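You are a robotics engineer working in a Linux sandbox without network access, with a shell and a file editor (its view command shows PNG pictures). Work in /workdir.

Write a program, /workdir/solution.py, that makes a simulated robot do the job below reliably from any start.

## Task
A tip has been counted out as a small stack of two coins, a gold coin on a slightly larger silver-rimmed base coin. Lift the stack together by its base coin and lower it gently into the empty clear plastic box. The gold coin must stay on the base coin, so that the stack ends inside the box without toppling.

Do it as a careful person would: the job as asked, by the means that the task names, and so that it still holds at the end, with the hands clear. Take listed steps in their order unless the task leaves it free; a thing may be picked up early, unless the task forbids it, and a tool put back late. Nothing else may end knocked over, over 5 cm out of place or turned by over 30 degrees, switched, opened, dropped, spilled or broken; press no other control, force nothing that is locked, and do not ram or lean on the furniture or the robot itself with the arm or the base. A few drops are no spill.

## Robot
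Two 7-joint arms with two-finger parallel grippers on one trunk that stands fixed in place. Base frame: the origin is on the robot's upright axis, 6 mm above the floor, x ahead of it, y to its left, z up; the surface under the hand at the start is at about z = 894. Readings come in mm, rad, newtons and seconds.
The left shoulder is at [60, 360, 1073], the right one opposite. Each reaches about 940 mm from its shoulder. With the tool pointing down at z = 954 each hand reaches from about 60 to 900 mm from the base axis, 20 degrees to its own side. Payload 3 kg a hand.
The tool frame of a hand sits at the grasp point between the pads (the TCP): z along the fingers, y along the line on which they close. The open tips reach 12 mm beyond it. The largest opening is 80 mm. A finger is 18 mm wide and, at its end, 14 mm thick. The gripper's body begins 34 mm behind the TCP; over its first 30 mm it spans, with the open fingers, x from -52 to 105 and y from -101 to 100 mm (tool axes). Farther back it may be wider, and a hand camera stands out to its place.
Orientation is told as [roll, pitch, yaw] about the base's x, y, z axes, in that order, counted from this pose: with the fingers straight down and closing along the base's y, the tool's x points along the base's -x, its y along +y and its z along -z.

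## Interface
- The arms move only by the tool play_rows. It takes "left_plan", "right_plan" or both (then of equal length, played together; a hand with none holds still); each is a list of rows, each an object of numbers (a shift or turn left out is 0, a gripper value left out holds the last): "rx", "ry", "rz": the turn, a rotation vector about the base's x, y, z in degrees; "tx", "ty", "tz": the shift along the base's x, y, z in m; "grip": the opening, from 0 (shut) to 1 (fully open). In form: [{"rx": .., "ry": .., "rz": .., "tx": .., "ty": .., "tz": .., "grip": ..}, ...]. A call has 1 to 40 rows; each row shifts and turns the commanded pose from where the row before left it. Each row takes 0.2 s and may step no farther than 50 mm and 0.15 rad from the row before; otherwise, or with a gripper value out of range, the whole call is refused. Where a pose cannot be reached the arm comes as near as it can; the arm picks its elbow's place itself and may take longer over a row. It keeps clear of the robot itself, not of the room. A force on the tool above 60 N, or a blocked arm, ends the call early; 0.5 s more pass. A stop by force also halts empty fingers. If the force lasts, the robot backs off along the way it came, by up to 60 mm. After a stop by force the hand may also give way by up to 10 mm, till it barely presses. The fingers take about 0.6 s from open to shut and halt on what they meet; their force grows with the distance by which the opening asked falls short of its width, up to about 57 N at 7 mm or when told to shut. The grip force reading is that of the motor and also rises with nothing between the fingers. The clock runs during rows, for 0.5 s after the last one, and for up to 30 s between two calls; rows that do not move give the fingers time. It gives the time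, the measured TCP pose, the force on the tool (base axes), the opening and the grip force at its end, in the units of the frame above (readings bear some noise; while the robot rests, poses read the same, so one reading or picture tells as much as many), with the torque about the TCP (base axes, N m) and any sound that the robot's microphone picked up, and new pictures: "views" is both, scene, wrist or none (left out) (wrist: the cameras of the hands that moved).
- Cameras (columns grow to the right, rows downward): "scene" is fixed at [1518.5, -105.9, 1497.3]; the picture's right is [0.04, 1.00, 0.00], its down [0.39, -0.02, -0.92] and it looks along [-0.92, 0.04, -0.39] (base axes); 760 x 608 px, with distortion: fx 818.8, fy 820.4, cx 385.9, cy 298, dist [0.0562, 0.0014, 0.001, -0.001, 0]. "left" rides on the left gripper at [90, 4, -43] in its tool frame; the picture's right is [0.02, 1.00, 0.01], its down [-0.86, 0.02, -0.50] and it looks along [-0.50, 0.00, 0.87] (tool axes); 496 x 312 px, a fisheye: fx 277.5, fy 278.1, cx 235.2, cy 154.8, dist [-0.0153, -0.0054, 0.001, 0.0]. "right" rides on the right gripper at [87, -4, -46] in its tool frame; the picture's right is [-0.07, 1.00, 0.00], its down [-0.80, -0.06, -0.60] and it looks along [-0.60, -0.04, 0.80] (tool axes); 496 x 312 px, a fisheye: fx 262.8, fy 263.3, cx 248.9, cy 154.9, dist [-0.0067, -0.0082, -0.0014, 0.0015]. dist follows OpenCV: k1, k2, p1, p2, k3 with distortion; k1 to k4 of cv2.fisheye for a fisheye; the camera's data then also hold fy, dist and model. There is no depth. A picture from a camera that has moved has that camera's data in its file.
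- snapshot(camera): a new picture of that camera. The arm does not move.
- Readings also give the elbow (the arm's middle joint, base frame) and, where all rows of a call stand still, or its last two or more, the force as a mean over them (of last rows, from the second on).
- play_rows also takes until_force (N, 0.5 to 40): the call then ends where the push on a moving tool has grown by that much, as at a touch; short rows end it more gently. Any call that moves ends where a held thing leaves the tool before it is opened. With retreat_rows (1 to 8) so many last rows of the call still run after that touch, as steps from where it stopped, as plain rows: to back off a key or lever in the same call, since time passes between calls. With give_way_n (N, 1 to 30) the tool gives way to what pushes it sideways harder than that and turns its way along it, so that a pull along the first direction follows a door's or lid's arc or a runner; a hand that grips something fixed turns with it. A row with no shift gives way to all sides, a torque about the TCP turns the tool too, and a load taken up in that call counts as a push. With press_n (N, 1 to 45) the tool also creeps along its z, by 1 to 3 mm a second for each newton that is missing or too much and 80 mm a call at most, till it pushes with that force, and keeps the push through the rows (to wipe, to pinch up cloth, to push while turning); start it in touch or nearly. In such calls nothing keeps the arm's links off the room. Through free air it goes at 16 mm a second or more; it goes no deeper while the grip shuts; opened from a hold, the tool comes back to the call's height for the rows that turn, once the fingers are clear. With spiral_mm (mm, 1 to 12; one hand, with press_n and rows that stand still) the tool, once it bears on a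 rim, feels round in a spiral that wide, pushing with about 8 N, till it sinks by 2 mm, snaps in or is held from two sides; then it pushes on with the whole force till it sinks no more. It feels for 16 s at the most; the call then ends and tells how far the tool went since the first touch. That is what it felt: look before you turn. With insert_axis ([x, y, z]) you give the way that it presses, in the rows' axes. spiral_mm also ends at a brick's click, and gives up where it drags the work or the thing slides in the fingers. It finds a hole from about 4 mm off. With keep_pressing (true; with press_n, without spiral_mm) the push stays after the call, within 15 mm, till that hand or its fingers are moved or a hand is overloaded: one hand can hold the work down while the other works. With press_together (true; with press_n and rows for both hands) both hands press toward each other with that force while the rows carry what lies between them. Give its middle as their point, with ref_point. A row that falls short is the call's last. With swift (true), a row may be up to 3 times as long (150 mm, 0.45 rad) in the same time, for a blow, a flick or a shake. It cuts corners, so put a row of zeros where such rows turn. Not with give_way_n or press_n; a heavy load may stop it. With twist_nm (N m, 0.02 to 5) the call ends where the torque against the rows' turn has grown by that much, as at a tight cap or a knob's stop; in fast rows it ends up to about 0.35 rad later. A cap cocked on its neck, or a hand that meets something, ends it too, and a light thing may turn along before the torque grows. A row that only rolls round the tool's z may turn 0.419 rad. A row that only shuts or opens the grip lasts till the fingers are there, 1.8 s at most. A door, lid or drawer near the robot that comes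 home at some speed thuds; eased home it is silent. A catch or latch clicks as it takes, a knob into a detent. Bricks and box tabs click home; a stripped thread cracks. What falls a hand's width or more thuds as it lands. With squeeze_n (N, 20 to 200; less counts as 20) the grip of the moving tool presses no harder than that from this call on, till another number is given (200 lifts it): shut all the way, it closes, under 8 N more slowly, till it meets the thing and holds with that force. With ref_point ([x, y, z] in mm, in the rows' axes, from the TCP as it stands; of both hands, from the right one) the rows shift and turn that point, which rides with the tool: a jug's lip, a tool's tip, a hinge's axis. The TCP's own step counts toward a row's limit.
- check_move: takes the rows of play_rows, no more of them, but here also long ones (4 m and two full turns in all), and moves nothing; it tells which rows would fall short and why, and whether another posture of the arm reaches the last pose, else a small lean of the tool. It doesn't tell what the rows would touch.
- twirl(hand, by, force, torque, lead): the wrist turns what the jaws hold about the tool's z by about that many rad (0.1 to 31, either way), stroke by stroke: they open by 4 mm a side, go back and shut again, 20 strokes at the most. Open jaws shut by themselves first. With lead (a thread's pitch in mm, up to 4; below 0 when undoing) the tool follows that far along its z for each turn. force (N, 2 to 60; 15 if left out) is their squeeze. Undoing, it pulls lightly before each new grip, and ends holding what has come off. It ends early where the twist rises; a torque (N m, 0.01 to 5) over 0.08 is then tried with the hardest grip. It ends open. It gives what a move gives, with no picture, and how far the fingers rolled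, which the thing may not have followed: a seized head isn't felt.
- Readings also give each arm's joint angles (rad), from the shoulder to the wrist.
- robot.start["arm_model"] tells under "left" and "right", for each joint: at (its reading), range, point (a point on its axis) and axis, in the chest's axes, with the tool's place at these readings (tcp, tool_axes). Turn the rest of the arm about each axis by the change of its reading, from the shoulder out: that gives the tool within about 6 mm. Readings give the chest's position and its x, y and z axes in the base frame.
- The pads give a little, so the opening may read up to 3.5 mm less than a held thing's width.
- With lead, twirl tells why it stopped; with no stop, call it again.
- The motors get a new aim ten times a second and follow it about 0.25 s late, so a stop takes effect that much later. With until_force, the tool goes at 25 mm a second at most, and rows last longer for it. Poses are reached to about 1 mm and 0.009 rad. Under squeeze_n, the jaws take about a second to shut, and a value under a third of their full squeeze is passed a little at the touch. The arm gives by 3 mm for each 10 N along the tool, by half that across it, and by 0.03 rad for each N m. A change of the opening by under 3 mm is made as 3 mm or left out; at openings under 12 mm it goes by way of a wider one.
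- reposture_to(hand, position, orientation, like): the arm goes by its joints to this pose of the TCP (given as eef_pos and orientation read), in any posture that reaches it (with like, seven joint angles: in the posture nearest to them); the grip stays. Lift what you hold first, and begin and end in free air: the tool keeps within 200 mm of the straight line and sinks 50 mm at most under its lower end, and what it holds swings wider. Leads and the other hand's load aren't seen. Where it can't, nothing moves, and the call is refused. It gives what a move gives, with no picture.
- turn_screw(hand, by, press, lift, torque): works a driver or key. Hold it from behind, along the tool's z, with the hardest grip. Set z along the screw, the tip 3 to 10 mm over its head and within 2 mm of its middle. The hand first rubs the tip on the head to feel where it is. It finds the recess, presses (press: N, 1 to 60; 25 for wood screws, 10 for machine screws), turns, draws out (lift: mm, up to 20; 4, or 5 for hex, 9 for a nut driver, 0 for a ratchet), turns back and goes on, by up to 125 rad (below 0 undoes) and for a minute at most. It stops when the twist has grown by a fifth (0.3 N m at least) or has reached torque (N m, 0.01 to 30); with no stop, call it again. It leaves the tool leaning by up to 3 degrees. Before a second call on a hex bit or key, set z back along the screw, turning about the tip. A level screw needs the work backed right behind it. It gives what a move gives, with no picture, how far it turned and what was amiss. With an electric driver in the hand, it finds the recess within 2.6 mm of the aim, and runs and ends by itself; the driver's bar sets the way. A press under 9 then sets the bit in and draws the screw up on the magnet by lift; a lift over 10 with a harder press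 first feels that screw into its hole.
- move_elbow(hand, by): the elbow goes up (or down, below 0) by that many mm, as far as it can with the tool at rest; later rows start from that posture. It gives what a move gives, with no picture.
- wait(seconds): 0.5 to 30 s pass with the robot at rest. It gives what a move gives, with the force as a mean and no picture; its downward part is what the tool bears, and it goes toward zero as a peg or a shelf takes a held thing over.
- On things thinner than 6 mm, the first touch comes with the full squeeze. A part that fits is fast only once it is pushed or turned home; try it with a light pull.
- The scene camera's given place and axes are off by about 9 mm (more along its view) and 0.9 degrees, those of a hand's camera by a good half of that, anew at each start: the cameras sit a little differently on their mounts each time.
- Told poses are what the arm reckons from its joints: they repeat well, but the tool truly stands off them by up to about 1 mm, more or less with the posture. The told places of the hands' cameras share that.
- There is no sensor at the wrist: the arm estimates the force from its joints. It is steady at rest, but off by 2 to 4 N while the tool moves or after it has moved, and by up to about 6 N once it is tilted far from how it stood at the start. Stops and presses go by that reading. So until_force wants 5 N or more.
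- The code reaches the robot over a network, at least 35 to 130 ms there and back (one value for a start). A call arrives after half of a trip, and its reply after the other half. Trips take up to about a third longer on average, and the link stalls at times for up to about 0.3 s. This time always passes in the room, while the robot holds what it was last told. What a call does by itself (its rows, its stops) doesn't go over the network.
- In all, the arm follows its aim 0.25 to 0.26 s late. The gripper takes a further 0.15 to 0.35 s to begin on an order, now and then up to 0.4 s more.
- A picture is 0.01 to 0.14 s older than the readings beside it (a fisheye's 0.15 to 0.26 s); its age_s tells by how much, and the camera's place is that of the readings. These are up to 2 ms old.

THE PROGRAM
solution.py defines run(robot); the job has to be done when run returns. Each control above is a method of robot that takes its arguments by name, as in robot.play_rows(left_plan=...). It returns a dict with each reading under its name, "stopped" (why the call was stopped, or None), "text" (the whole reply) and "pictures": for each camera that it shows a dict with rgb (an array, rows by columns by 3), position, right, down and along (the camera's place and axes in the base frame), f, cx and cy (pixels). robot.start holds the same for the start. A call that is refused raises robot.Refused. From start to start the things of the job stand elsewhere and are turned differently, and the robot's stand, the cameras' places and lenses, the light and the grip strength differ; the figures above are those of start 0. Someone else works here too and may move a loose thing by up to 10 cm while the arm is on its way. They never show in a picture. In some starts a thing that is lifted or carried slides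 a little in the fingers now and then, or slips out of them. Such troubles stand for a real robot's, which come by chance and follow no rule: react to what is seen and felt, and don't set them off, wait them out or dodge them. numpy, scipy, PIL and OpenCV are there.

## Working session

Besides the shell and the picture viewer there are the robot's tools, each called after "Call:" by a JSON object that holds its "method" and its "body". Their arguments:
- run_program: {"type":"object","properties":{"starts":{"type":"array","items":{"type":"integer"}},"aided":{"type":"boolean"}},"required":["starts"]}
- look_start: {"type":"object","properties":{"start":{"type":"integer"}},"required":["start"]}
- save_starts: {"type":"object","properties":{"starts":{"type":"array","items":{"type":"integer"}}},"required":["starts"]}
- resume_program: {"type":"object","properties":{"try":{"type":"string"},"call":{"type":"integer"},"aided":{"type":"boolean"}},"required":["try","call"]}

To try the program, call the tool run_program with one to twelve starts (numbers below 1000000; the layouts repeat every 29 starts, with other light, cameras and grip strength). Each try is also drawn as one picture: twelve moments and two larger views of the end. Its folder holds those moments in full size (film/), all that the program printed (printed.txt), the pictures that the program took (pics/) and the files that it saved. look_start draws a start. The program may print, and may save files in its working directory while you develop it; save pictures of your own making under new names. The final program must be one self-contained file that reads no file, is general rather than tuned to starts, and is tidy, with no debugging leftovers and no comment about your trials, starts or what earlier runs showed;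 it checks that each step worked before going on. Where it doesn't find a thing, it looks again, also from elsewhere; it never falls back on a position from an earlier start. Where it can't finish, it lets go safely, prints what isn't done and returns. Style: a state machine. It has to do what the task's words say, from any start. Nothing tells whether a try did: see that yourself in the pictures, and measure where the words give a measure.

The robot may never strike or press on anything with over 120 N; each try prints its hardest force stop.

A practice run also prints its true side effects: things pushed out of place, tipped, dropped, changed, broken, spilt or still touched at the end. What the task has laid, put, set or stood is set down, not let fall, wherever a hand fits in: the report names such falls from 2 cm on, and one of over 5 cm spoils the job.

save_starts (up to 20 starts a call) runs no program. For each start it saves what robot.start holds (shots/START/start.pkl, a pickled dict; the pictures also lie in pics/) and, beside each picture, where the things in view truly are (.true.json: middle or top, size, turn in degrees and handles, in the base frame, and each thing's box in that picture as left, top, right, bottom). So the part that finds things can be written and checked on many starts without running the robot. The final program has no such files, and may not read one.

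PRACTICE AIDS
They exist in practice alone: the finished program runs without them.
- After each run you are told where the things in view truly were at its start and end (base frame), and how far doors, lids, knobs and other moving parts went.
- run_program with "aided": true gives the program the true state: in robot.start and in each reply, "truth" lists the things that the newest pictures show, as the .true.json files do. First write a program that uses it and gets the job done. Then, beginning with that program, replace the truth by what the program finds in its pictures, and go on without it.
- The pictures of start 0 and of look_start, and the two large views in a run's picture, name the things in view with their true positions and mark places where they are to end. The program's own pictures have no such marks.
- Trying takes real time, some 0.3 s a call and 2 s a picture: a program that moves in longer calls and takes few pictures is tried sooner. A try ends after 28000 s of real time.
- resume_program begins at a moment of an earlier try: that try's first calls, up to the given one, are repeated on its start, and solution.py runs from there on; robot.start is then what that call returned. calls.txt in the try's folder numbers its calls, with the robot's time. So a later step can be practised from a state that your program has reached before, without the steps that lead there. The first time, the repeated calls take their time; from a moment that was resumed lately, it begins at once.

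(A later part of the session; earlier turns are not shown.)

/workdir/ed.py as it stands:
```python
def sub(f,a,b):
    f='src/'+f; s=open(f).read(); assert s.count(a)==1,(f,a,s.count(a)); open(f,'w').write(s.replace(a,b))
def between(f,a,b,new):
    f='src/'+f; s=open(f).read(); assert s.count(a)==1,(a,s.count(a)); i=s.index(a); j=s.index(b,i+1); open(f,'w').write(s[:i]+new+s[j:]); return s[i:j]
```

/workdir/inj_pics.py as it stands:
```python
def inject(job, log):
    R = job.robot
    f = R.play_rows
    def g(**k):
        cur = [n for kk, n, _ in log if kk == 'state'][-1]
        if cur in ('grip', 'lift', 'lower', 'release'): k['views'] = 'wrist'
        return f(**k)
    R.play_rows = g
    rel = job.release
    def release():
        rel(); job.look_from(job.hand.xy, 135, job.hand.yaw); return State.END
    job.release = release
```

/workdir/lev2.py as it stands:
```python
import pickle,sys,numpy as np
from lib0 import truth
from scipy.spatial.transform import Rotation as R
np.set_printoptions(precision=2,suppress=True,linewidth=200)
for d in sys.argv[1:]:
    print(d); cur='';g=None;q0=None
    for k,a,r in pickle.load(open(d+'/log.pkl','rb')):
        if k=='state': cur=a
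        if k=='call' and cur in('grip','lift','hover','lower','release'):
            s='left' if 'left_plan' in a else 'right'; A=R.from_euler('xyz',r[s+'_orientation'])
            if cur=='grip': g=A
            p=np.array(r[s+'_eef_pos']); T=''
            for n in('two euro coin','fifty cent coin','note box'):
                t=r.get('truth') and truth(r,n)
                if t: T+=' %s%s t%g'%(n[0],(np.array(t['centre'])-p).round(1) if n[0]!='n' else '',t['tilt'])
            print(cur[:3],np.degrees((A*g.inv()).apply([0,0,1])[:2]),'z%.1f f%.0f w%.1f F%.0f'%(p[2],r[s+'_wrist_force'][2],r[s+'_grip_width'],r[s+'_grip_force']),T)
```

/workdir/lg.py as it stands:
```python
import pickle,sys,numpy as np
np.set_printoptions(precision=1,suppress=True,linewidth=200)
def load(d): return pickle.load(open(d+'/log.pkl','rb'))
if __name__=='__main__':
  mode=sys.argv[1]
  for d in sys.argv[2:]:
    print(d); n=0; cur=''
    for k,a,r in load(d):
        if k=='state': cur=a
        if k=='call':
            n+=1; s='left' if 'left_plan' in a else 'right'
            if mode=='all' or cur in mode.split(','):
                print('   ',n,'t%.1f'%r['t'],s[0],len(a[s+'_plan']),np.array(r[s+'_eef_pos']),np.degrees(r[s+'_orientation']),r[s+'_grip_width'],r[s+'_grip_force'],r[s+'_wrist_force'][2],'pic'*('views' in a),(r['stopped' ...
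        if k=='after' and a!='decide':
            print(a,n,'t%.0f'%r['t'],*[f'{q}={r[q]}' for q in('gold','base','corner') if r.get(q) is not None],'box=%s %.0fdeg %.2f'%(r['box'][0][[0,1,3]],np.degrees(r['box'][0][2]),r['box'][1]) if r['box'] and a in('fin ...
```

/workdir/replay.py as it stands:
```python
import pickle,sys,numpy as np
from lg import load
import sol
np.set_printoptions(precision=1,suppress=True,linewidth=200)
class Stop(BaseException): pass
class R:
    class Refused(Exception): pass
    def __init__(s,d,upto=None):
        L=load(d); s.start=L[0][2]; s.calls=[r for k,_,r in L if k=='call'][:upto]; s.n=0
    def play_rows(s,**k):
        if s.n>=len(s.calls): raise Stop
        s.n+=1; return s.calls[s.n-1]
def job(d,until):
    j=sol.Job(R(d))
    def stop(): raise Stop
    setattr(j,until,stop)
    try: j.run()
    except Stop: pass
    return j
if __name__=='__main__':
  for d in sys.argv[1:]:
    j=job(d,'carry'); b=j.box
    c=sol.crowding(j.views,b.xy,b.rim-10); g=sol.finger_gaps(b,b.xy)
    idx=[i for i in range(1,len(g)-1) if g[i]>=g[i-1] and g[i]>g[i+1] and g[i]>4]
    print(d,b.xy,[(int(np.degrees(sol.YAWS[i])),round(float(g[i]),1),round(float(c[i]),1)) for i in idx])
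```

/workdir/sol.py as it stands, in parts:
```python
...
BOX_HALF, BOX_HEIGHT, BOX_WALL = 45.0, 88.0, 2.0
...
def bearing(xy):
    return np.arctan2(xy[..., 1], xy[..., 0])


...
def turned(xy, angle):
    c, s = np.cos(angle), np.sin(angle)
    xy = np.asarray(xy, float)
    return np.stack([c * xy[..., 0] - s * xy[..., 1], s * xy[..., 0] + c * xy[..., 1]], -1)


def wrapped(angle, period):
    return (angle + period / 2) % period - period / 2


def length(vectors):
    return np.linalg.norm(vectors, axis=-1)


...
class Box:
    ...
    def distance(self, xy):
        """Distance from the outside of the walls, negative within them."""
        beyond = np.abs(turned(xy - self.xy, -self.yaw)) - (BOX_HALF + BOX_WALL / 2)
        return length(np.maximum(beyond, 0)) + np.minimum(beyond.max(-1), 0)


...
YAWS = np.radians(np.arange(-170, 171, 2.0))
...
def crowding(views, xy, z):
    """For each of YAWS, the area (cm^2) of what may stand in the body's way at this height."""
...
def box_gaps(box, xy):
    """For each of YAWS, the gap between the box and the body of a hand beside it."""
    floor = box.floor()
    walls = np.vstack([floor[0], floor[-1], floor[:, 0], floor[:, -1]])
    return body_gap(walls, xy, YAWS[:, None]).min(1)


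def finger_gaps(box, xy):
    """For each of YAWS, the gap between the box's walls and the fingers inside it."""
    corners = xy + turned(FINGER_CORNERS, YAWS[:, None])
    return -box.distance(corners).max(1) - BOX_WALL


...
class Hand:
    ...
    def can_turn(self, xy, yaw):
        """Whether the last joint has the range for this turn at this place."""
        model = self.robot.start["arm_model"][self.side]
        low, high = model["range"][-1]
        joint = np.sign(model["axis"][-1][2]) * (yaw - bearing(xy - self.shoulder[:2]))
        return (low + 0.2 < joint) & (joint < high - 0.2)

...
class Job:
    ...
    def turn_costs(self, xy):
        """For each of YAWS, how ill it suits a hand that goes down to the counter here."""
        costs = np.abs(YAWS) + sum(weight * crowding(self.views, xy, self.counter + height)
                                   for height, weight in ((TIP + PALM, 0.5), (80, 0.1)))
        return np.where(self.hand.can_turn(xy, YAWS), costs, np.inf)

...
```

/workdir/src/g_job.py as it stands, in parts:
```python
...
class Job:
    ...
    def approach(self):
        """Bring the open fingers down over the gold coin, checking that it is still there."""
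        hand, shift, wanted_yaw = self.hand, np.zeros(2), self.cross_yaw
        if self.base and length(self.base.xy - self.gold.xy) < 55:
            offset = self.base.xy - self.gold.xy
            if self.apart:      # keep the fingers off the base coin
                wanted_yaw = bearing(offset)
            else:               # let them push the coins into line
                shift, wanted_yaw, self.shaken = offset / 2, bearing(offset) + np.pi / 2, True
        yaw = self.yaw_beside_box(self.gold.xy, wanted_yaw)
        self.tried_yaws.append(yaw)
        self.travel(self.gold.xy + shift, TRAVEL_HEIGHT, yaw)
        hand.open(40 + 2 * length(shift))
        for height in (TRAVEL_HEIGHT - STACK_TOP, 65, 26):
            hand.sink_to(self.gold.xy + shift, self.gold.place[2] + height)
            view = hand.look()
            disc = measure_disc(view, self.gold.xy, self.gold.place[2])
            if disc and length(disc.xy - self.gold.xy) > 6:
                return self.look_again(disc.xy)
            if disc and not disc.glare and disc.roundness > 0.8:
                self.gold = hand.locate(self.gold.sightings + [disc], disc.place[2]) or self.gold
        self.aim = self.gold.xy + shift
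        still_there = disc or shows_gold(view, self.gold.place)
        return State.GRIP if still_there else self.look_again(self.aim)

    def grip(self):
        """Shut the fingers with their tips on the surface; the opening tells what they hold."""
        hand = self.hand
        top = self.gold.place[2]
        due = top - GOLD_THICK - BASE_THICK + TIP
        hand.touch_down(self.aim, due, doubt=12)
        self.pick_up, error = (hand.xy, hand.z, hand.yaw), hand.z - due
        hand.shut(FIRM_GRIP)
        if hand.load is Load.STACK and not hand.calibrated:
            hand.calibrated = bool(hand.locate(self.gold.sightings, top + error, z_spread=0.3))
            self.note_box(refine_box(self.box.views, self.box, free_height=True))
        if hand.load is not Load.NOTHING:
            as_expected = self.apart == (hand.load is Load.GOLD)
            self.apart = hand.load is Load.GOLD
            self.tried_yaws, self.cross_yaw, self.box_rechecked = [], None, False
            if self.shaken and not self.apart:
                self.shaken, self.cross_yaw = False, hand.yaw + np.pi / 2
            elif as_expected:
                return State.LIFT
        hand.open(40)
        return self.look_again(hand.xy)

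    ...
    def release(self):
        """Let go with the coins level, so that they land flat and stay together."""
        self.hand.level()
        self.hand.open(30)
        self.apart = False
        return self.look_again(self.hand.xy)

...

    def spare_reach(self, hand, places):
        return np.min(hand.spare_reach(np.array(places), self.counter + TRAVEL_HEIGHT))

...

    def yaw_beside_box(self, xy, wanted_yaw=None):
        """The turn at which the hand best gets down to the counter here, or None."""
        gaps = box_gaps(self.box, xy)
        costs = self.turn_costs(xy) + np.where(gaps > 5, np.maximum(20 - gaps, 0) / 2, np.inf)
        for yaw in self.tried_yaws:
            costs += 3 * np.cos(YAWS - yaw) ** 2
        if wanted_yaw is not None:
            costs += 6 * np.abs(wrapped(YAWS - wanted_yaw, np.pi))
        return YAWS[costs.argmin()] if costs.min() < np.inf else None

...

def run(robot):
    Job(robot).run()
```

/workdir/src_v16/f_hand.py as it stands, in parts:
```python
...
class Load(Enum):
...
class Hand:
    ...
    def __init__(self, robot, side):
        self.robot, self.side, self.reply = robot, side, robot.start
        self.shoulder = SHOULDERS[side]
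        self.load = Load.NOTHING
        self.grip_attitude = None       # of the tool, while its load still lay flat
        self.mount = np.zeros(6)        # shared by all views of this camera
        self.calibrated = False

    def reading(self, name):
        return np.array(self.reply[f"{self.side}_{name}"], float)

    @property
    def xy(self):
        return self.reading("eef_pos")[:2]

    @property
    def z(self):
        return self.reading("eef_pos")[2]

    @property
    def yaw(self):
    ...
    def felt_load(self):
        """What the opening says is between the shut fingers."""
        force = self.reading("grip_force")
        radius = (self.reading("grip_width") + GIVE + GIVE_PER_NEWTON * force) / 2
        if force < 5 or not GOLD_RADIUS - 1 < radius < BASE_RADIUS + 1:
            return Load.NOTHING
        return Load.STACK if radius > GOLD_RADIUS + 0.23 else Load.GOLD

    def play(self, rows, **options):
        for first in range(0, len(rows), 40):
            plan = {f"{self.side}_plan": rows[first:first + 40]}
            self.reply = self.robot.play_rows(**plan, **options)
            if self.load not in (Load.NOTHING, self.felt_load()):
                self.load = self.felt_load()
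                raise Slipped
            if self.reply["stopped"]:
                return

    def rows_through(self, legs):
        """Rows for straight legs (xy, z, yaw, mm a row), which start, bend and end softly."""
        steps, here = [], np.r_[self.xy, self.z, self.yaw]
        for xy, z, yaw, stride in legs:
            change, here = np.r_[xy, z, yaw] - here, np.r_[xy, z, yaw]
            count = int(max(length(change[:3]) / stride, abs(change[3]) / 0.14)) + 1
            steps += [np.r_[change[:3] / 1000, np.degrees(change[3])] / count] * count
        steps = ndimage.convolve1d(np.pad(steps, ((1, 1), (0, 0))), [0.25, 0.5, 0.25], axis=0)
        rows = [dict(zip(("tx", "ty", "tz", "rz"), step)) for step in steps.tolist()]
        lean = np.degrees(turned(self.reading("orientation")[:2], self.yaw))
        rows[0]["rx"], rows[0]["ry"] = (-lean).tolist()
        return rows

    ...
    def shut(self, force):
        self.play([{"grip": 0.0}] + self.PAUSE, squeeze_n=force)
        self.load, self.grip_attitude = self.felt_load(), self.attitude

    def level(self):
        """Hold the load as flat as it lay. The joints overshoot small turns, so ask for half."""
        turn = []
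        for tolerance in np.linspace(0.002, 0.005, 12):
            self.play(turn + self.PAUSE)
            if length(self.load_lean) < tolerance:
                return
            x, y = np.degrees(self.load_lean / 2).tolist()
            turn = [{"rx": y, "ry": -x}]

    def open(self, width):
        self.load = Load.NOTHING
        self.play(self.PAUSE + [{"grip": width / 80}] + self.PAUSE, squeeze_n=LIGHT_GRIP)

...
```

```bash
cd /workdir && cat > t_diag.py <<'E'
import sys,numpy as np,sol
from replay import job
from multiprocessing import Pool
def one(d):
    try:
        j=job(d,'approach'); b=j.box; xy=j.gold.xy
    except Exception as e: return d+' '+repr(e)
    Y=sol.YAWS; gaps=sol.box_gaps(b,xy); tc=j.turn_costs(xy)
    c=tc+np.where(gaps>5,np.maximum(20-gaps,0)/2,np.inf)
    g=np.where(j.hand.can_turn(b.xy,Y),sol.finger_gaps(b,b.xy),-9); cr=sol.crowding(j.views,b.xy,b.rim-10)
    f=lambda i:'yaw %4d cost %.1f crowd %.1f gap %3.0f fg %.1f boxcrowd %.0f'%(np.degrees(Y[i]),c[i],tc[i]-abs(Y[i]),gaps[i],g[i],cr[i])
    return d[5:]+' '+f(c.argmin())+' | '+f((c+100*(g<5.5)).argmin())
with Pool(4) as p:
    for s in p.imap(one,sys.argv[1:]): print(s)
E
nproc; python t_diag.py runs/024_* runs/032_* runs/033_* runs/036_*
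```

```text
2
024_start122 yaw   12 cost 0.2 crowd 0.0 gap  22 fg 2.0 boxcrowd 0 | yaw  -18 cost 1.6 crowd 0.0 gap  17 fg 5.7 boxcrowd 0
024_start123 yaw   26 cost 0.5 crowd 0.0 gap  22 fg 1.8 boxcrowd 0 | yaw  -40 cost 1.5 crowd 0.0 gap  18 fg 5.6 boxcrowd 0
024_start124 yaw    0 cost 0.0 crowd 0.0 gap  33 fg 2.0 boxcrowd 0 | yaw  -29 cost 0.5 crowd 0.0 gap  30 fg 5.6 boxcrowd 0
024_start125 yaw  -34 cost 0.6 crowd 0.0 gap  21 fg 4.7 boxcrowd 1 | yaw  -29 cost 2.5 crowd 0.0 gap  16 fg 5.8 boxcrowd 0
024_start126 yaw    0 cost 0.0 crowd 0.0 gap 105 fg 4.0 boxcrowd 0 | yaw   -6 cost 0.1 crowd 0.0 gap 100 fg 5.6 boxcrowd 0
024_start127 yaw    0 cost 0.0 crowd 0.0 gap  69 fg 2.3 boxcrowd 0 | yaw  -44 cost 0.8 crowd 0.0 gap  67 fg 5.9 boxcrowd 0
024_start128 yaw    0 cost 0.0 crowd 0.0 gap  94 fg 2.4 boxcrowd 0 | yaw  -42 cost 0.7 crowd 0.0 gap  98 fg 5.6 boxcrowd 0
024_start129 yaw  -14 cost 0.2 crowd 0.0 gap  21 fg 4.3 boxcrowd 1 | yaw    4 cost 1.8 crowd 0.0 gap  17 fg 5.7 boxcrowd 0
024_start130 yaw    0 cost 0.0 crowd 0.0 gap 129 fg 5.3 boxcrowd 0 | yaw    2 cost 0.0 crowd 0.0 gap 129 fg 6.0 boxcrowd 0
024_start131 yaw   24 cost 0.4 crowd 0.0 gap  20 fg 1.8 boxcrowd 0 | yaw -102 cost 6.8 crowd 5.0 gap  47 fg 5.8 boxcrowd 0
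024_start132 yaw    0 cost 0.0 crowd 0.0 gap  74 fg 1.9 boxcrowd 0 | yaw  -22 cost 0.4 crowd 0.0 gap  74 fg 6.0 boxcrowd 0
024_start133 yaw    0 cost 0.0 crowd 0.0 gap 153 fg 2.1 boxcrowd 0 | yaw  -32 cost 0.6 crowd 0.0 gap 152 fg 5.8 boxcrowd 0
032_start134 yaw  -38 cost 0.7 crowd 0.0 gap  21 fg 4.5 boxcrowd 0 | yaw  -34 cost 2.5 crowd 0.0 gap  16 fg 5.6 boxcrowd 0
032_start135 yaw    0 cost 0.0 crowd 0.0 gap  86 fg 2.6 boxcrowd 0 | yaw  -14 cost 0.2 crowd 0.0 gap  92 fg 5.8 boxcrowd 0
032_start136 yaw    0 cost 0.0 crowd 0.0 gap  43 fg 5.3 boxcrowd 0 | yaw    2 cost 0.0 crowd 0.0 gap  42 fg 6.0 boxcrowd 0
032_start137 yaw   16 cost 0.3 crowd 0.1 gap  21 fg 1.9 boxcrowd 0 | yaw  -10 cost 2.6 crowd 0.0 gap  15 fg 7.5 boxcrowd 0
033_start138 yaw    0 cost 0.0 crowd 0.0 gap 118 fg 3.5 boxcrowd 0 | yaw    8 cost 0.1 crowd 0.0 gap 116 fg 5.6 boxcrowd 1
033_start139 yaw    0 cost 0.0 crowd 0.0 gap  72 fg 3.5 boxcrowd 0 | yaw   -8 cost 0.1 crowd 0.0 gap  68 fg 5.6 boxcrowd 0
033_start140 yaw  -78 cost 2.7 crowd 1.0 gap  19 fg 2.0 boxcrowd 0 | yaw  -98 cost 4.8 crowd 3.1 gap  24 fg 5.9 boxcrowd 0
033_start141 yaw    0 cost 0.0 crowd 0.0 gap 135 fg 2.2 boxcrowd 0 | yaw  -32 cost 0.6 crowd 0.0 gap 140 fg 5.5 boxcrowd 0
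033_start142 yaw  -40 cost 0.7 crowd 0.0 gap  21 fg 5.3 boxcrowd 0 | yaw  -38 cost 1.5 crowd 0.0 gap  18 fg 5.9 boxcrowd 0
033_start143 yaw    0 cost 0.0 crowd 0.0 gap  77 fg 5.6 boxcrowd 0 | yaw    0 cost 0.0 crowd 0.0 gap  77 fg 5.6 boxcrowd 0
033_start144 yaw    2 cost 0.0 crowd 0.0 gap  23 fg 2.2 boxcrowd 0 | yaw   20 cost 0.9 crowd 0.0 gap  19 fg 6.0 boxcrowd 0
033_start145 yaw    0 cost 0.0 crowd 0.0 gap 123 fg 2.5 boxcrowd 0 | yaw   14 cost 0.3 crowd 0.0 gap 129 fg 5.5 boxcrowd 0
036_start160 yaw   26 cost 0.5 crowd 0.0 gap  23 fg 1.8 boxcrowd 0 | yaw -102 cost 4.7 crowd 2.9 gap  46 fg 5.9 boxcrowd 0
036_start161 yaw    0 cost 0.0 crowd 0.0 gap  75 fg 1.9 boxcrowd 0 | yaw  -22 cost 0.4 crowd 0.0 gap  75 fg 5.8 boxcrowd 0
036_start165 yaw    0 cost 0.0 crowd 0.0 gap  43 fg 5.5 boxcrowd 0 | yaw    2 cost 0.0 crowd 0.0 gap  42 fg 6.1 boxcrowd 0
036_start168 yaw    0 cost 0.0 crowd 0.0 gap  71 fg 3.6 boxcrowd 0 | yaw   -8 cost 0.1 crowd 0.0 gap  68 fg 5.7 boxcrowd 0
```

```bash
cd /workdir && python - <<'E'
from ed import sub, between
sub('f_hand.py','''        lean = np.degrees(turned(self.reading("orientation")[:2], self.yaw))
        rows[0]["rx"], rows[0]["ry"] = (-lean).tolist()
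''','''        if self.load is Load.NOTHING:       # held coins are to stay just as they lay
            lean = np.degrees(turned(self.reading("orientation")[:2], self.yaw))
            rows[0]["rx"], rows[0]["ry"] = (-lean).tolist()
''')
sub('f_hand.py','''        self.grip_attitude = None       # of the tool, while its load still lay flat
''','')
between('f_hand.py','''    @property
    def attitude(self):''','''    def spare_reach''','')
sub('f_hand.py','self.load, self.grip_attitude = self.felt_load(), self.attitude','self.load = self.felt_load()')
between('f_hand.py','    def level(self):','    def open(','')
sub('g_job.py','''        """Let go with the coins level, so that they land flat and stay together."""
        self.hand.level()
''','')
between('g_job.py','    def yaw_beside_box(','''

def run(robot)''','''    def yaw_beside_box(self, xy, wishes=0.0):
        """The turn at which the hand best gets down to the counter here, or None."""
        gaps = box_gaps(self.box, xy)
        costs = self.turn_costs(xy) + np.where(gaps > 5, np.maximum(20 - gaps, 0) / 2, np.inf)
        costs += wishes + sum(3 * np.cos(YAWS - yaw) ** 2 for yaw in self.tried_yaws)
        return YAWS[costs.argmin()] if costs.min() < np.inf else None

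    def room_in_box(self):
        """The place for the fingers, and for each of YAWS how far from the best fit they are.

        The place is the box's middle, or as nearly as can be over a base coin that lies in it.
        """
        box = self.box
        over_base = self.apart and box.distance(self.base.xy) < 0
        for aim in np.linspace(self.base.xy if over_base else box.xy, box.xy, 20):
            gaps = np.where(self.hand.can_turn(aim, YAWS), finger_gaps(box, aim), -BOX_HALF)
            if gaps.max() > 2:
                break
        return aim, 1 - gaps / gaps.max() + crowding(self.views, aim, box.rim - 10) / 100

    def way_into_box(self):
        """The place and turn for the fingers. If they fit as they are, they are not turned."""
        aim, misfit = self.room_in_box()
        yaw = self.hand.yaw
        if np.interp(yaw, YAWS, misfit) > 0.5:
            yaw = YAWS[(30 * misfit + np.abs(YAWS - yaw)).argmin()]
        return aim, yaw
''')
between('g_job.py','''        hand, shift, wanted_yaw = self.hand''','''        self.tried_yaws.append(yaw)''','''        hand = self.hand
        shift, yaw = self.way_to_grip()
''')
sub('g_job.py','''    def room_in_box(self):''','''    def way_to_grip(self):
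        """The fingers' shift from the gold coin's middle, and their turn.

        A turn of the hand tilts its load a little, and coins that land tilted jump apart.
        So the best turn is one at which the fingers also fit into the box.
        """
        shift, wanted_yaw, weight = np.zeros(2), self.cross_yaw, 3
        if self.base and length(self.base.xy - self.gold.xy) < 55:
            offset, weight = self.base.xy - self.gold.xy, 12
            if self.apart:      # keep the fingers off the base coin
                wanted_yaw = bearing(offset)
            else:               # let them push the coins into line
                shift, wanted_yaw, self.shaken = offset / 2, bearing(offset) + np.pi / 2, True
        wishes = 3.5 * (self.room_in_box()[1] > 0.35)
        if wanted_yaw is not None:
            wishes += weight * np.abs(wrapped(YAWS - wanted_yaw, np.pi))
        return shift, self.yaw_beside_box(self.gold.xy, wishes)

    def room_in_box(self):''')
E
grep -n "Rotation" src/*.py; sh dev.sh inj_pics.py
```

```text
src/a_head.py:18:from scipy.spatial.transform import Rotation
src/b_view.py:96:        return origin, Rotation.from_rotvec(mount[3:]).as_matrix() @ axes
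Not done: the coins are not seen stacked in the box; the step FIND_GOLD came up too often.
SgbA[after_block]g[after_block]g[after_block]g[after_block]g[after_block]g[after_block]g[after_block]g[after_block]g[after_block]g[after_block]g[after_block]g[after_block]g[after_block]g[after_block]g[after_block]g[after_block]g[after_block]g[after_block]g[after_block]g[after_block][give_up][give_up]
```

Call:
{"method": "run_program", "body": {"starts": [160,161,165,168,151,145], "aided": true}}

```text
start 160: the program ran to its end; ended at 71 s after 28 calls; force stops 0; side effects: none; picture: runs/039_start160/film.png
truly, at the start (base frame, mm): two euro coin middle [622.0, 108.0, 916.0], turned -85.0 degrees; note box middle [595.0, -53.0, 953.0], turned 39.0 degrees; fifty cent coin middle [622.0, 108.0, 918.0], turned -85.0 degrees; receipt pad middle [622.0, 108.0, 912.0], turned -85.0 degrees; zero key middle [751.0, -130.0, 928.0], slid to -0.0 (shut 0.0, open 2.0); comma key middle [758.0, -157.0, 928.0], slid to -0.0 (shut 0.0, open 2.0); equals key middle [765.0, -184.0, 928.0], slid to -0.0 (shut 0.0, open 2.0); plus key middle [772.0, -211.0, 928.0], slid to -0.0 (shut 0.0, open 2.0); one key middle [777.0, -123.0, 928.0], slid to -0.0 (shut 0.0, open 2.0); two key middle [783.0, -151.0, 928.0], slid to -0.0 (shut 0.0, open 2.0); three key middle [790.0, -178.0, 928.0], slid to -0.0 (shut 0.0, open 2.0); minus key middle [797.0, -205.0, 928.0], slid to -0.0 (shut 0.0, open 2.0); four key middle [802.0, -117.0, 928.0], slid to -0.0 (shut 0.0, open 2.0); five key middle [809.0, -144.0, 928.0], slid to -0.0 (shut 0.0, open 2.0); six key middle [815.0, -172.0, 928.0], slid to -0.0 (shut 0.0, open 2.0); pay out key middle [781.0, 147.0, 942.0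], slid to -0.0 (shut 0.0, open 2.0)
truly, at the end (base frame, mm): two euro coin middle [594.0, -52.0, 913.0], turned -117.0 degrees; note box middle [595.0, -53.0, 953.0], turned 39.0 degrees; fifty cent coin middle [594.0, -53.0, 915.0], turned -117.0 degrees; receipt pad middle [623.0, 105.0, 912.0], turned -85.0 degrees; zero key middle [751.0, -130.0, 928.0], slid to -0.0 (shut 0.0, open 2.0); comma key middle [758.0, -157.0, 928.0], slid to -0.0 (shut 0.0, open 2.0); one key middle [777.0, -123.0, 928.0], slid to -0.0 (shut 0.0, open 2.0); player card middle [802.0, -3.0, 957.0], turned -94.0 degrees; equals key middle [765.0, -184.0, 928.0], slid to -0.0 (shut 0.0, open 2.0); four key middle [802.0, -117.0, 928.0], slid to -0.0 (shut 0.0, open 2.0); ok key middle [785.0, 95.0, 942.0], slid to -0.0 (shut 0.0, open 2.0); player card middle [837.0, -6.0, 957.0], turned -94.0 degrees; plus key middle [772.0, -211.0, 928.0], slid to -0.0 (shut 0.0, open 2.0); seven key middle [827.0, -111.0, 928.0], slid to -0.0 (shut 0.0, open 2.0); minus key middle [797.0, -205.0, 928.0], slid to -0.0 (shut 0.0, open 2.0); calculator middle [822.0, -155.0, 918.0], turned -76.0 degrees
truly, parts that move: zero key slides from 0 (shut) to 2 (open) mm: -0 at the start, -0 to -0 on the way, -0 at the end; comma key slides from 0 (shut) to 2 (open) mm: -0 at the start, -0 to -0 on the way, -0 at the end; equals key slides from 0 (shut) to 2 (open) mm: -0 at the start, -0 to -0 on the way, -0 at the end; plus key slides from 0 (shut) to 2 (open) mm: -0 at the start, -0 to -0 on the way, -0 at the end; one key slides from 0 (shut) to 2 (open) mm: -0 at the start, -0 to -0 on the way, -0 at the end; two key slides from 0 (shut) to 2 (open) mm: -0 at the start, -0 to -0 on the way,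 -0 at the end; three key slides from 0 (shut) to 2 (open) mm: -0 at the start, -0 to -0 on the way, -0 at the end; minus key slides from 0 (shut) to 2 (open) mm: -0 at the start, -0 to -0 on the way, -0 at the end
Done: the coins lie stacked in the box.
SgbAGUCHLR

start 161: the program ran to its end; ended at 65 s after 26 calls; force stops 0; side effects: none; picture: runs/039_start161/film.png
truly, at the start (base frame, mm): two euro coin middle [693.0, 49.0, 910.0], turned -89.0 degrees; note box middle [627.0, -187.0, 947.0], turned 107.0 degrees; fifty cent coin middle [693.0, 49.0, 913.0], turned -89.0 degrees; receipt pad middle [693.0, 49.0, 906.0], turned -89.0 degrees
truly, at the end (base frame, mm): two euro coin middle [629.0, -185.0, 907.0], turned -98.0 degrees; note box middle [628.0, -187.0, 947.0], turned 107.0 degrees; fifty cent coin middle [630.0, -186.0, 910.0], turned -96.0 degrees; player card middle [813.0, -90.0, 951.0], turned -90.0 degrees; comma key middle [831.0, -205.0, 923.0], slid to -0.0 (shut 0.0, open 2.0); zero key middle [832.0, -177.0, 923.0], slid to -0.0 (shut 0.0, open 2.0); equals key middle [830.0, -233.0, 923.0], slid to -0.0 (shut 0.0, open 2.0); plus key middle [828.0, -261.0, 923.0], slid to -0.0 (shut 0.0, open 2.0); player card middle [849.0, -90.0, 951.0], turned -90.0 degrees; two key middle [857.0, -206.0, 923.0], slid to -0.0 (shut 0.0, open 2.0); one key middle [858.0, -178.0, 923.0], slid to -0.0 (shut 0.0, open 2.0); three key middle [856.0, -234.0, 923.0], slid to -0.0 (shut 0.0, open 2.0); minus key middle [854.0, -262.0, 923.0], slid to -0.0 (shut 0.0, open 2.0); receipt pad middle [693.0, 50.0, 906.0], turned -88.0 degrees; five key middle [883.0, -207.0, 923.0], slid to -0.0 (shut 0.0, open 2.0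); four key middle [884.0, -179.0, 923.0], slid to -0.0 (shut 0.0, open 2.0)
truly, parts that move: ok key slides from 0 (shut) to 2 (open) mm: -0 at the start, -0 to -0 on the way, -0 at the end; pay out key slides from 0 (shut) to 2 (open) mm: -0 at the start, -0 to -0 on the way, -0 at the end; plus ten key slides from 0 (shut) to 2 (open) mm: -0 at the start, -0 to -0 on the way, -0 at the end; plus five key slides from 0 (shut) to 2 (open) mm: -0 at the start, -0 to -0 on the way, -0 at the end; zero key slides from 0 (shut) to 2 (open) mm: -0 at the start, -0 to -0 on the way, -0 at the end; one key slides from 0 (shut) to 2 (open) mm: -0 at the start, -0 to -0 on the way, -0 at the end; comma key slides from 0 (shut) to 2 (open) mm: -0 at the start, -0 to -0 on the way, -0 at the end; equals key slides from 0 (shut) to 2 (open) mm: -0 at the start, -0 to -0 on the way, -0 at the end
Done: the coins lie stacked in the box.
SgbAGUCHL[after_slip][glance_for_base]LR

start 165: the program ran to its end; ended at 61 s after 25 calls; force stops 0; side effects: none; picture: runs/039_start165/film.png
truly, at the start (base frame, mm): two euro coin middle [645.0, 29.0, 902.0], turned -95.0 degrees; note box middle [514.0, -107.0, 939.0], turned -128.0 degrees; fifty cent coin middle [645.0, 29.0, 904.0], turned -95.0 degrees; receipt pad middle [645.0, 29.0, 898.0], turned -95.0 degrees
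truly, at the end (base frame, mm): two euro coin middle [513.0, -107.0, 899.0], turned -101.0 degrees; note box middle [514.0, -107.0, 939.0], turned -128.0 degrees; fifty cent coin middle [513.0, -108.0, 901.0], turned -102.0 degrees; receipt pad middle [645.0, 29.0, 898.0], turned -95.0 degrees; player card middle [759.0, -120.0, 942.0], turned -103.0 degrees; zero key middle [754.0, -230.0, 914.0], slid to -0.0 (shut 0.0, open 2.0); player card middle [794.0, -128.0, 942.0], turned -103.0 degrees; comma key middle [752.0, -258.0, 914.0], slid to -0.0 (shut 0.0, open 2.0); one key middle [780.0, -232.0, 914.0], slid to -0.0 (shut 0.0, open 2.0); equals key middle [749.0, -286.0, 914.0], slid to -0.0 (shut 0.0, open 2.0); ok key middle [804.0, -11.0, 928.0], slid to -0.0 (shut 0.0, open 2.0); two key middle [778.0, -260.0, 914.0], slid to -0.0 (shut 0.0, open 2.0); player card middle [829.0, -136.0, 942.0], turned -103.0 degrees; plus key middle [747.0, -313.0, 914.0], slid to -0.0 (shut 0.0, open 2.0); card rack middle [827.0, -136.0, 908.0], turned -103.0 degrees; three key middle [775.0, -288.0, 914.0], slid to -0.0 (shut 0.0, open 2.0)
truly, parts that move: ok key slides from 0 (shut) to 2 (open) mm: -0 at the start, -0 to -0 on the way, -0 at the end; pay out key slides from 0 (shut) to 2 (open) mm: -0 at the start, -0 to -0 on the way, -0 at the end; plus ten key slides from 0 (shut) to 2 (open) mm: -0 at the start, -0 to -0 on the way, -0 at the end; plus five key slides from 0 (shut) to 2 (open) mm: -0 at the start, -0 to -0 on the way, -0 at the end; zero key slides from 0 (shut) to 2 (open) mm: -0 at the start, -0 to -0 on the way, -0 at the end; one key slides from 0 (shut) to 2 (open) mm: -0 at the start, -0 to -0 on the way, -0 at the end; comma key slides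 from 0 (shut) to 2 (open) mm: -0 at the start, -0 to -0 on the way, -0 at the end; equals key slides from 0 (shut) to 2 (open) mm: -0 at the start, -0 to -0 on the way, -0 at the end
Done: the coins lie stacked in the box.
SgbAGUCHLR

start 168: the program ran to its end; ended at 65 s after 25 calls; force stops 0; side effects: none; picture: runs/039_start168/film.png
truly, at the start (base frame, mm): two euro coin middle [674.0, 51.0, 904.0], turned -93.0 degrees; note box middle [669.0, -188.0, 941.0], turned 120.0 degrees; plus key middle [778.0, -269.0, 916.0], slid to -0.0 (shut 0.0, open 2.0); equals key middle [780.0, -241.0, 916.0], slid to -0.0 (shut 0.0, open 2.0); comma key middle [782.0, -213.0, 916.0], slid to -0.0 (shut 0.0, open 2.0); minus key middle [804.0, -270.0, 916.0], slid to -0.0 (shut 0.0, open 2.0); three key middle [806.0, -243.0, 916.0], slid to -0.0 (shut 0.0, open 2.0); zero key middle [784.0, -185.0, 916.0], slid to -0.0 (shut 0.0, open 2.0); two key middle [808.0, -215.0, 916.0], slid to -0.0 (shut 0.0, open 2.0); times key middle [830.0, -272.0, 916.0], slid to -0.0 (shut 0.0, open 2.0); six key middle [832.0, -244.0, 916.0], slid to -0.0 (shut 0.0, open 2.0); one key middle [810.0, -187.0, 916.0], slid to -0.0 (shut 0.0, open 2.0); ten euro banknote middle [821.0, -355.0, 902.0], its own corners [[757.0, -387.0, 901.0], [884.0, -390.0, 901.0], [885.0, -323.0, 901.0], [759.0, -321.0, 901.0]], 100% lying open; five key middle [834.0, -216.0, 916.0], slid to -0.0 (shut 0.0, open 2.0); clear key middle [856.0, -274.0, 916.0], slid to -0.0 (shut 0.0, open 2.0); nine key middle [858.0, -246.0, 916.0], slid to -0.0 (shut 0.0, open 2.0)
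truly, at the end (base frame, mm): two euro coin middle [667.0, -187.0, 901.0], turned -91.0 degrees; note box middle [669.0, -188.0, 941.0], turned 120.0 degrees; fifty cent coin middle [672.0, -188.0, 903.0], turned -90.0 degrees; zero key middle [784.0, -185.0, 916.0], slid to -0.0 (shut 0.0, open 2.0); comma key middle [782.0, -213.0, 916.0], slid to -0.0 (shut 0.0, open 2.0); equals key middle [780.0, -241.0, 916.0], slid to -0.0 (shut 0.0, open 2.0); plus key middle [778.0, -269.0, 916.0], slid to -0.0 (shut 0.0, open 2.0); one key middle [810.0, -187.0, 916.0], slid to -0.0 (shut 0.0, open 2.0); two key middle [808.0, -215.0, 916.0], slid to -0.0 (shut 0.0, open 2.0); three key middle [806.0, -243.0, 916.0], slid to -0.0 (shut 0.0, open 2.0); minus key middle [804.0, -270.0, 916.0], slid to -0.0 (shut 0.0, open 2.0); player card middle [823.0, -100.0, 945.0], turned -86.0 degrees; four key middle [836.0, -189.0, 916.0], slid to -0.0 (shut 0.0, open 2.0); five key middle [834.0, -216.0, 916.0], slid to -0.0 (shut 0.0, open 2.0); six key middle [832.0, -244.0, 916.0], slid to -0.0 (shut 0.0, open 2.0); times key middle [830.0, -272.0, 916.0], slid to -0.0 (shut 0.0, open 2.0)
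truly, parts that move: plus key slides from 0 (shut) to 2 (open) mm: -0 at the start, -0 to -0 on the way, -0 at the end; equals key slides from 0 (shut) to 2 (open) mm: -0 at the start, -0 to -0 on the way, -0 at the end; comma key slides from 0 (shut) to 2 (open) mm: -0 at the start, -0 to -0 on the way, -0 at the end; minus key slides from 0 (shut) to 2 (open) mm: -0 at the start, -0 to -0 on the way, -0 at the end; three key slides from 0 (shut) to 2 (open) mm: -0 at the start, -0 to -0 on the way, -0 at the end; zero key slides from 0 (shut) to 2 (open) mm: -0 at the start, -0 to -0 on the way, -0 at the end; two key slides from 0 (shut) to 2 (open) mm: -0 at the start, -0 to -0 on the way, -0 at the end; times key slides from 0 (shut) to 2 (open) mm: -0 at the start, -0 to -0 on the way, -0 at the end
Done: the coins lie stacked in the box.
SgbAGUCHLR

start 151: the program ran to its end; ended at 421 s after 185 calls; force stops 0; side effects: none; picture: runs/039_start151/film.png
truly, at the start (base frame, mm): two euro coin middle [640.0, 45.0, 912.0], turned -92.0 degrees; note box middle [585.0, -131.0, 949.0], turned -160.0 degrees; fifty cent coin middle [640.0, 45.0, 915.0], turned -92.0 degrees; receipt pad middle [640.0, 45.0, 908.0], turned -92.0 degrees; pay out key middle [802.0, 66.0, 939.0], slid to -0.0 (shut 0.0, open 2.0); plus five key middle [840.0, 65.0, 939.0], slid to -0.0 (shut 0.0, open 2.0); ok key middle [801.0, 14.0, 939.0], slid to -0.0 (shut 0.0, open 2.0); plus ten key middle [839.0, 13.0, 939.0], slid to -0.0 (shut 0.0, open 2.0); desk pad middle [723.0, 478.0, 907.0], turned -92.0 degrees; card terminal middle [870.0, 38.0, 933.0], turned -92.0 degrees; mug middle [582.0, 571.0, 950.0], turned 127.0 degrees; player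 card middle [788.0, -107.0, 953.0], turned -94.0 degrees
truly, at the end (base frame, mm): two euro coin middle [562.0, -141.0, 909.0], turned -50.0 degrees; note box middle [562.0, -139.0, 949.0], turned -160.0 degrees; fifty cent coin middle [562.0, -141.0, 912.0], turned -107.0 degrees; player card middle [788.0, -107.0, 953.0], turned -94.0 degrees; zero key middle [780.0, -190.0, 925.0], slid to -0.0 (shut 0.0, open 2.0); receipt pad middle [643.0, 59.0, 908.0], turned -91.0 degrees; comma key middle [777.0, -218.0, 925.0], slid to -0.0 (shut 0.0, open 2.0); equals key middle [774.0, -245.0, 925.0], slid to -0.0 (shut 0.0, open 2.0); plus key middle [771.0, -273.0, 925.0], slid to -0.0 (shut 0.0, open 2.0); one key middle [805.0, -192.0, 925.0], slid to -0.0 (shut 0.0, open 2.0); player card middle [824.0, -109.0, 953.0], turned -94.0 degrees; two key middle [803.0, -220.0, 925.0], slid to -0.0 (shut 0.0, open 2.0); three key middle [800.0, -248.0, 925.0], slid to -0.0 (shut 0.0, open 2.0); minus key middle [797.0, -276.0, 925.0], slid to -0.0 (shut 0.0, open 2.0); four key middle [831.0, -195.0, 925.0], slid to -0.0 (shut 0.0, open 2.0); five key middle [829.0, -223.0, 925.0], slid to -0.0 (shut 0.0, open 2.0)
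truly, parts that move: pay out key slides from 0 (shut) to 2 (open) mm: -0 at the start, -0 to -0 on the way, -0 at the end; plus five key slides from 0 (shut) to 2 (open) mm: -0 at the start, -0 to -0 on the way, -0 at the end; ok key slides from 0 (shut) to 2 (open) mm: -0 at the start, -0 to -0 on the way, -0 at the end; plus ten key slides from 0 (shut) to 2 (open) mm: -0 at the start, -0 to -0 on the way, -0 at the end; zero key slides from 0 (shut) to 2 (open) mm: -0 at the start, -0 to -0 on the way, -0 at the end; one key slides from 0 (shut) to 2 (open) mm: -0 at the start, -0 to -0 on the way, -0 at the end; comma key slides from 0 (shut) to 2 (open) mm: -0 at the start, -0 to -0 on the way, -0 at the end; equals key slides from 0 (shut) to 2 (open) mm: -0 at the start, -0 to -0 on the way, -0 at the end
Done: the coins lie stacked in the box.
SgbAGUC[after_slip][glance_for_base][put_back]gebAGU[restack][after_slip]gbAGgbAGgb[make_room]gbAGgbAGgbAGU[restack]gbAGgbAGUCHLR

start 145: the program ran to its end; ended at 66 s after 25 calls; force stops 0; side effects: none; picture: runs/039_start145/film.png
truly, at the start (base frame, mm): two euro coin middle [656.0, 89.0, 901.0], turned -93.0 degrees; note box middle [584.0, -182.0, 938.0], turned -24.0 degrees; plus key middle [782.0, -230.0, 913.0], slid to -0.0 (shut 0.0, open 2.0); equals key middle [784.0, -202.0, 913.0], slid to -0.0 (shut 0.0, open 2.0); comma key middle [786.0, -174.0, 913.0], slid to -0.0 (shut 0.0, open 2.0); zero key middle [788.0, -147.0, 913.0], slid to -0.0 (shut 0.0, open 2.0); minus key middle [808.0, -232.0, 913.0], slid to -0.0 (shut 0.0, open 2.0); three key middle [810.0, -204.0, 913.0], slid to -0.0 (shut 0.0, open 2.0); fifty cent coin middle [656.0, 89.0, 903.0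], turned -93.0 degrees; two key middle [812.0, -176.0, 913.0], slid to -0.0 (shut 0.0, open 2.0); ten euro banknote middle [799.0, -318.0, 899.0], its own corners [[735.0, -350.0, 898.0], [862.0, -353.0, 898.0], [864.0, -286.0, 898.0], [737.0, -283.0, 898.0]], 100% lying open; receipt pad middle [656.0, 89.0, 897.0], turned -93.0 degrees; player card middle [793.0, -60.0, 942.0], turned -93.0 degrees; one key middle [814.0, -148.0, 913.0], slid to -0.0 (shut 0.0, open 2.0); times key middle [834.0, -234.0, 913.0], slid to -0.0 (shut 0.0, open 2.0); six key middle [836.0, -206.0, 913.0], slid to -0.0 (shut 0.0, open 2.0)
truly, at the end (base frame, mm): two euro coin middle [584.0, -182.0, 898.0], turned -93.0 degrees; note box middle [584.0, -182.0, 938.0], turned -24.0 degrees; fifty cent coin middle [584.0, -182.0, 900.0], turned -93.0 degrees; equals key middle [784.0, -202.0, 913.0], slid to -0.0 (shut 0.0, open 2.0); comma key middle [786.0, -174.0, 913.0], slid to -0.0 (shut 0.0, open 2.0); plus key middle [782.0, -230.0, 913.0], slid to -0.0 (shut 0.0, open 2.0); zero key middle [788.0, -147.0, 913.0], slid to -0.0 (shut 0.0, open 2.0); three key middle [810.0, -204.0, 913.0], slid to -0.0 (shut 0.0, open 2.0); two key middle [812.0, -176.0, 913.0], slid to -0.0 (shut 0.0, open 2.0); minus key middle [808.0, -232.0, 913.0], slid to -0.0 (shut 0.0, open 2.0); player card middle [793.0, -60.0, 942.0], turned -93.0 degrees; one key middle [814.0, -148.0, 913.0], slid to -0.0 (shut 0.0, open 2.0); six key middle [836.0, -206.0, 913.0], slid to -0.0 (shut 0.0, open 2.0); five key middle [838.0, -178.0, 913.0], slid to -0.0 (shut 0.0, open 2.0); times key middle [834.0, -234.0, 913.0], slid to -0.0 (shut 0.0, open 2.0); four key middle [840.0, -150.0, 913.0], slid to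 -0.0 (shut 0.0, open 2.0)
truly, parts that move: plus key slides from 0 (shut) to 2 (open) mm: -0 at the start, -0 to -0 on the way, -0 at the end; equals key slides from 0 (shut) to 2 (open) mm: -0 at the start, -0 to -0 on the way, -0 at the end; comma key slides from 0 (shut) to 2 (open) mm: -0 at the start, -0 to -0 on the way, -0 at the end; zero key slides from 0 (shut) to 2 (open) mm: -0 at the start, -0 to -0 on the way, -0 at the end; minus key slides from 0 (shut) to 2 (open) mm: -0 at the start, -0 to -0 on the way, -0 at the end; three key slides from 0 (shut) to 2 (open) mm: -0 at the start, -0 to -0 on the way, -0 at the end; two key slides from 0 (shut) to 2 (open) mm: -0 at the start, -0 to -0 on the way, -0 at the end; one key slides from 0 (shut) to 2 (open) mm: -0 at the start, -0 to -0 on the way, -0 at the end
Done: the coins lie stacked in the box.
SgbAGUCHLR
```

```bash
cd /workdir && python lev2.py runs/039_start16* runs/039_start145 | cut -c1-150
```

```text
runs/039_start160
gri [0. 0.] z926.8 f1 w40.0 F0  t[  0.3   0.9 -10.8] t0 f[ 0.3  0.9 -8.8] t0 n t0
gri [0. 0.] z926.8 f1 w40.0 F0  t[  0.3   1.  -10.8] t0 f[ 0.3  1.  -8.8] t0 n t0
gri [0. 0.] z927.1 f1 w23.5 F54  t[  0.4   1.  -11.1] t0 f[ 0.4  1.  -9.1] t0 n t0
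lif [0. 0.] z1022.5 f-2 w23.5 F54  t[  0.    0.5 -11.5] t0 f[ 1.   0.5 -8.5] t0 n t0
hov [ 0.09 -0.24] z1023.1 f0 w23.5 F55  t[  0.8   1.4 -11.1] t0 f[ 0.8  0.4 -9.1] t0 n t0
low [ 0.09 -0.24] z969.8 f1 w23.5 F54  t[  0.9   1.2 -10.8] t0 f[ 0.9  0.2 -8.8] t0 n t0
low [ 0.09 -0.24] z962.5 f-0 w23.5 F54  t[  0.2   1.3 -11.5] t0 f[ 0.2  0.3 -8.5] t0 n t0
rel [ 0.1  -0.13] z962.5 f-1 w29.8 F0  t[  0.1   1.1 -49.5] t0 f[  0.1   0.1 -47.5] t0 n t0
rel [ 0.51 -0.06] z1045.4 f-3 w29.8 F0  t[  -0.4    0.6 -132.4] t0 f[  -0.4   -0.4 -130.4] t0 n t0
runs/039_start161
gri [0. 0.] z921.9 f0 w39.9 F0  t[ -0.4  -0.5 -11.9] t0 f[-0.4 -0.5 -9.9] t0 n t0
gri [0. 0.] z921.9 f-0 w39.9 F0  t[ -0.4  -0.1 -11.9] t0 f[-0.4 -0.1 -9.9] t0 n t0
gri [0. 0.] z921.9 f-0 w24.1 F52  t[ -0.4  -0.1 -11.9] t0 f[-0.4 -0.1 -8.9] t0 n t0
lif [0. 0.] z1017.0 f-2 w23.8 F52  t[ -0.9   0.6 -12. ] t0 f[-0.9  0.6 -9. ] t0 n t0
hov [0. 0.] z1016.6 f-1 w23.8 F52  t[ -0.8   0.2 -11.6] t0 f[-0.8  0.2 -8.6] t0 n t0
low [0. 0.] z964.8 f-1 w22.4 F52  t[  0.2   1.4 -57.8] t0 f[ -0.8   0.4 -11.8] t0 n t0
low [0. 0.] z965.1 f-0 w22.4 F52  t[ -1.6   1.1 -58.1] t0 f[ -0.6   0.1 -12.1] t0 n t0
low [-0.23  0.2 ] z957.2 f-0 w22.4 F52  t[ -1.9   0.5 -50.2] t0 f[ -0.9  -0.5 -12.2] t0 n t0
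rel [-0.23  0.2 ] z957.2 f-1 w29.7 F0  t[ -2.    0.5 -50.2] t0 f[ -1.   -0.5 -47.2] t0 n t0
rel [-0.23  0.21] z1040.1 f-1 w29.7 F0  t[  -1.2    1.  -133.1] t0 f[  -0.2    0.  -130.1] t0 n t0
runs/039_start165
gri [0. 0.] z912.7 f0 w40.0 F0  t[  0.4  -0.5 -10.7] t0 f[ 0.4 -0.5 -8.7] t0 n t0
gri [0. 0.] z912.8 f0 w40.0 F0  t[  0.6  -0.5 -10.8] t0 f[ 0.6 -0.5 -8.8] t0 n t0
gri [0. 0.] z912.9 f0 w23.5 F52  t[  0.6   0.6 -10.9] t0 f[ 0.6 -0.4 -8.9] t0 n t0
lif [0. 0.] z1009.0 f-2 w24.0 F52  t[  0.4  -0.4 -12. ] t0 f[  0.4  -0.4 -10. ] t0 n t0
hov [ 0.06 -0.06] z1009.1 f-2 w24.0 F52  t[  0.5  -0.3 -12.1] t0 f[  0.5  -0.3 -10.1] t0 n t0
low [ 0.06 -0.06] z957.2 f-0 w24.0 F52  t[  0.9  -0.4 -12.2] t0 f[ 0.9 -0.4 -9.2] t0 n t0
low [ 0.06 -0.11] z948.4 f1 w24.0 F52  t[  0.1  -0.5 -11.4] t0 f[ 0.1 -0.5 -9.4] t0 n t0
rel [ 0.06 -0.11] z948.4 f1 w30.2 F0  t[  0.    0.4 -49.4] t0 f[  0.   -0.6 -47.4] t0 n t0
rel [ 0.06 -0.11] z1032.9 f-0 w30.2 F0  t[   0.2    0.1 -133.9] t0 f[   0.2   -0.9 -131.9] t0 n t0
runs/039_start168
gri [0. 0.] z915.4 f0 w40.0 F0  t[  0.3   0.  -11.4] t0 f[ 0.3  0.  -9.4] t0 n t0
gri [0. 0.] z915.3 f-0 w40.0 F0  t[  0.2  -0.4 -11.3] t0 f[ 0.2 -0.4 -9.3] t0 n t0
gri [0. 0.] z915.5 f-0 w24.1 F22  t[  1.2  -0.3 -11.5] t0 f[ 1.2 -0.3 -9.5] t0 n t0
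lif [ 0.06 -0.01] z1011.8 f-0 w24.1 F22  t[  0.8   0.  -10.8] t0 f[ 0.8  0.  -8.8] t0 n t0
hov [0. 0.] z1011.8 f-0 w24.1 F22  t[  0.7  -0.1 -10.8] t0 f[ 0.7 -0.1 -8.8] t0 n t0
low [0. 0.] z959.6 f0 w24.1 F22  t[  0.3  -0.5 -11.6] t0 f[ 0.3 -0.5 -8.6] t0 n t0
low [-0.23  0.02] z950.9 f0 w24.1 F22  t[  1.   -0.9 -10.9] t0 f[ 1.  -0.9 -8.9] t0 n t0
rel [ 0.28 -0.03] z950.9 f0 w30.2 F0  t[ -0.4   0.1 -49.9] t0 f[  4.6  -0.9 -47.9] t0 n t0
rel [ 0.06 -0.01] z1035.0 f-0 w30.2 F0  t[   0.     0.2 -134. ] t0 f[   5.    -0.8 -132. ] t0 n t0
runs/039_start145
gri [0. 0.] z912.4 f2 w41.0 F0  t[ -0.8  -0.3 -11.4] t0 f[-0.8 -0.3 -9.4] t0 n t0
gri [0. 0.] z912.4 f2 w41.0 F0  t[ -0.3  -0.5 -11.4] t0 f[-0.3 -0.5 -9.4] t0 n t0
gri [0. 0.] z912.4 f2 w23.9 F51  t[ -0.3  -0.2 -11.4] t0 f[-0.3 -0.2 -9.4] t0 n t0
lif [0. 0.] z1006.5 f0 w23.9 F50  t[  0.2   0.3 -11.5] t0 f[ 0.2  0.3 -9.5] t0 n t0
hov [-0.02  0.11] z1007.5 f1 w23.9 F51  t[ -0.7   0.2 -11.5] t0 f[-0.7  0.2 -9.5] t0 n t0
low [0. 0.] z954.2 f2 w23.9 F51  t[  0.1  -0.1 -11.2] t0 f[-0.9 -0.1 -9.2] t0 n t0
low [0. 0.] z947.8 f2 w23.9 F50  t[ -0.2   0.3 -10.8] t0 f[-0.2  0.3 -8.8] t0 n t0
rel [0. 0.] z947.8 f1 w30.2 F0  t[ -0.2   0.3 -49.8] t0 f[ -0.2   0.3 -47.8] t0 n t0
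rel [0. 0.] z1030.2 f2 w30.2 F0  t[  -0.1    0.5 -132.2] t0 f[  -0.1    0.5 -130.2] t0 n t0
```

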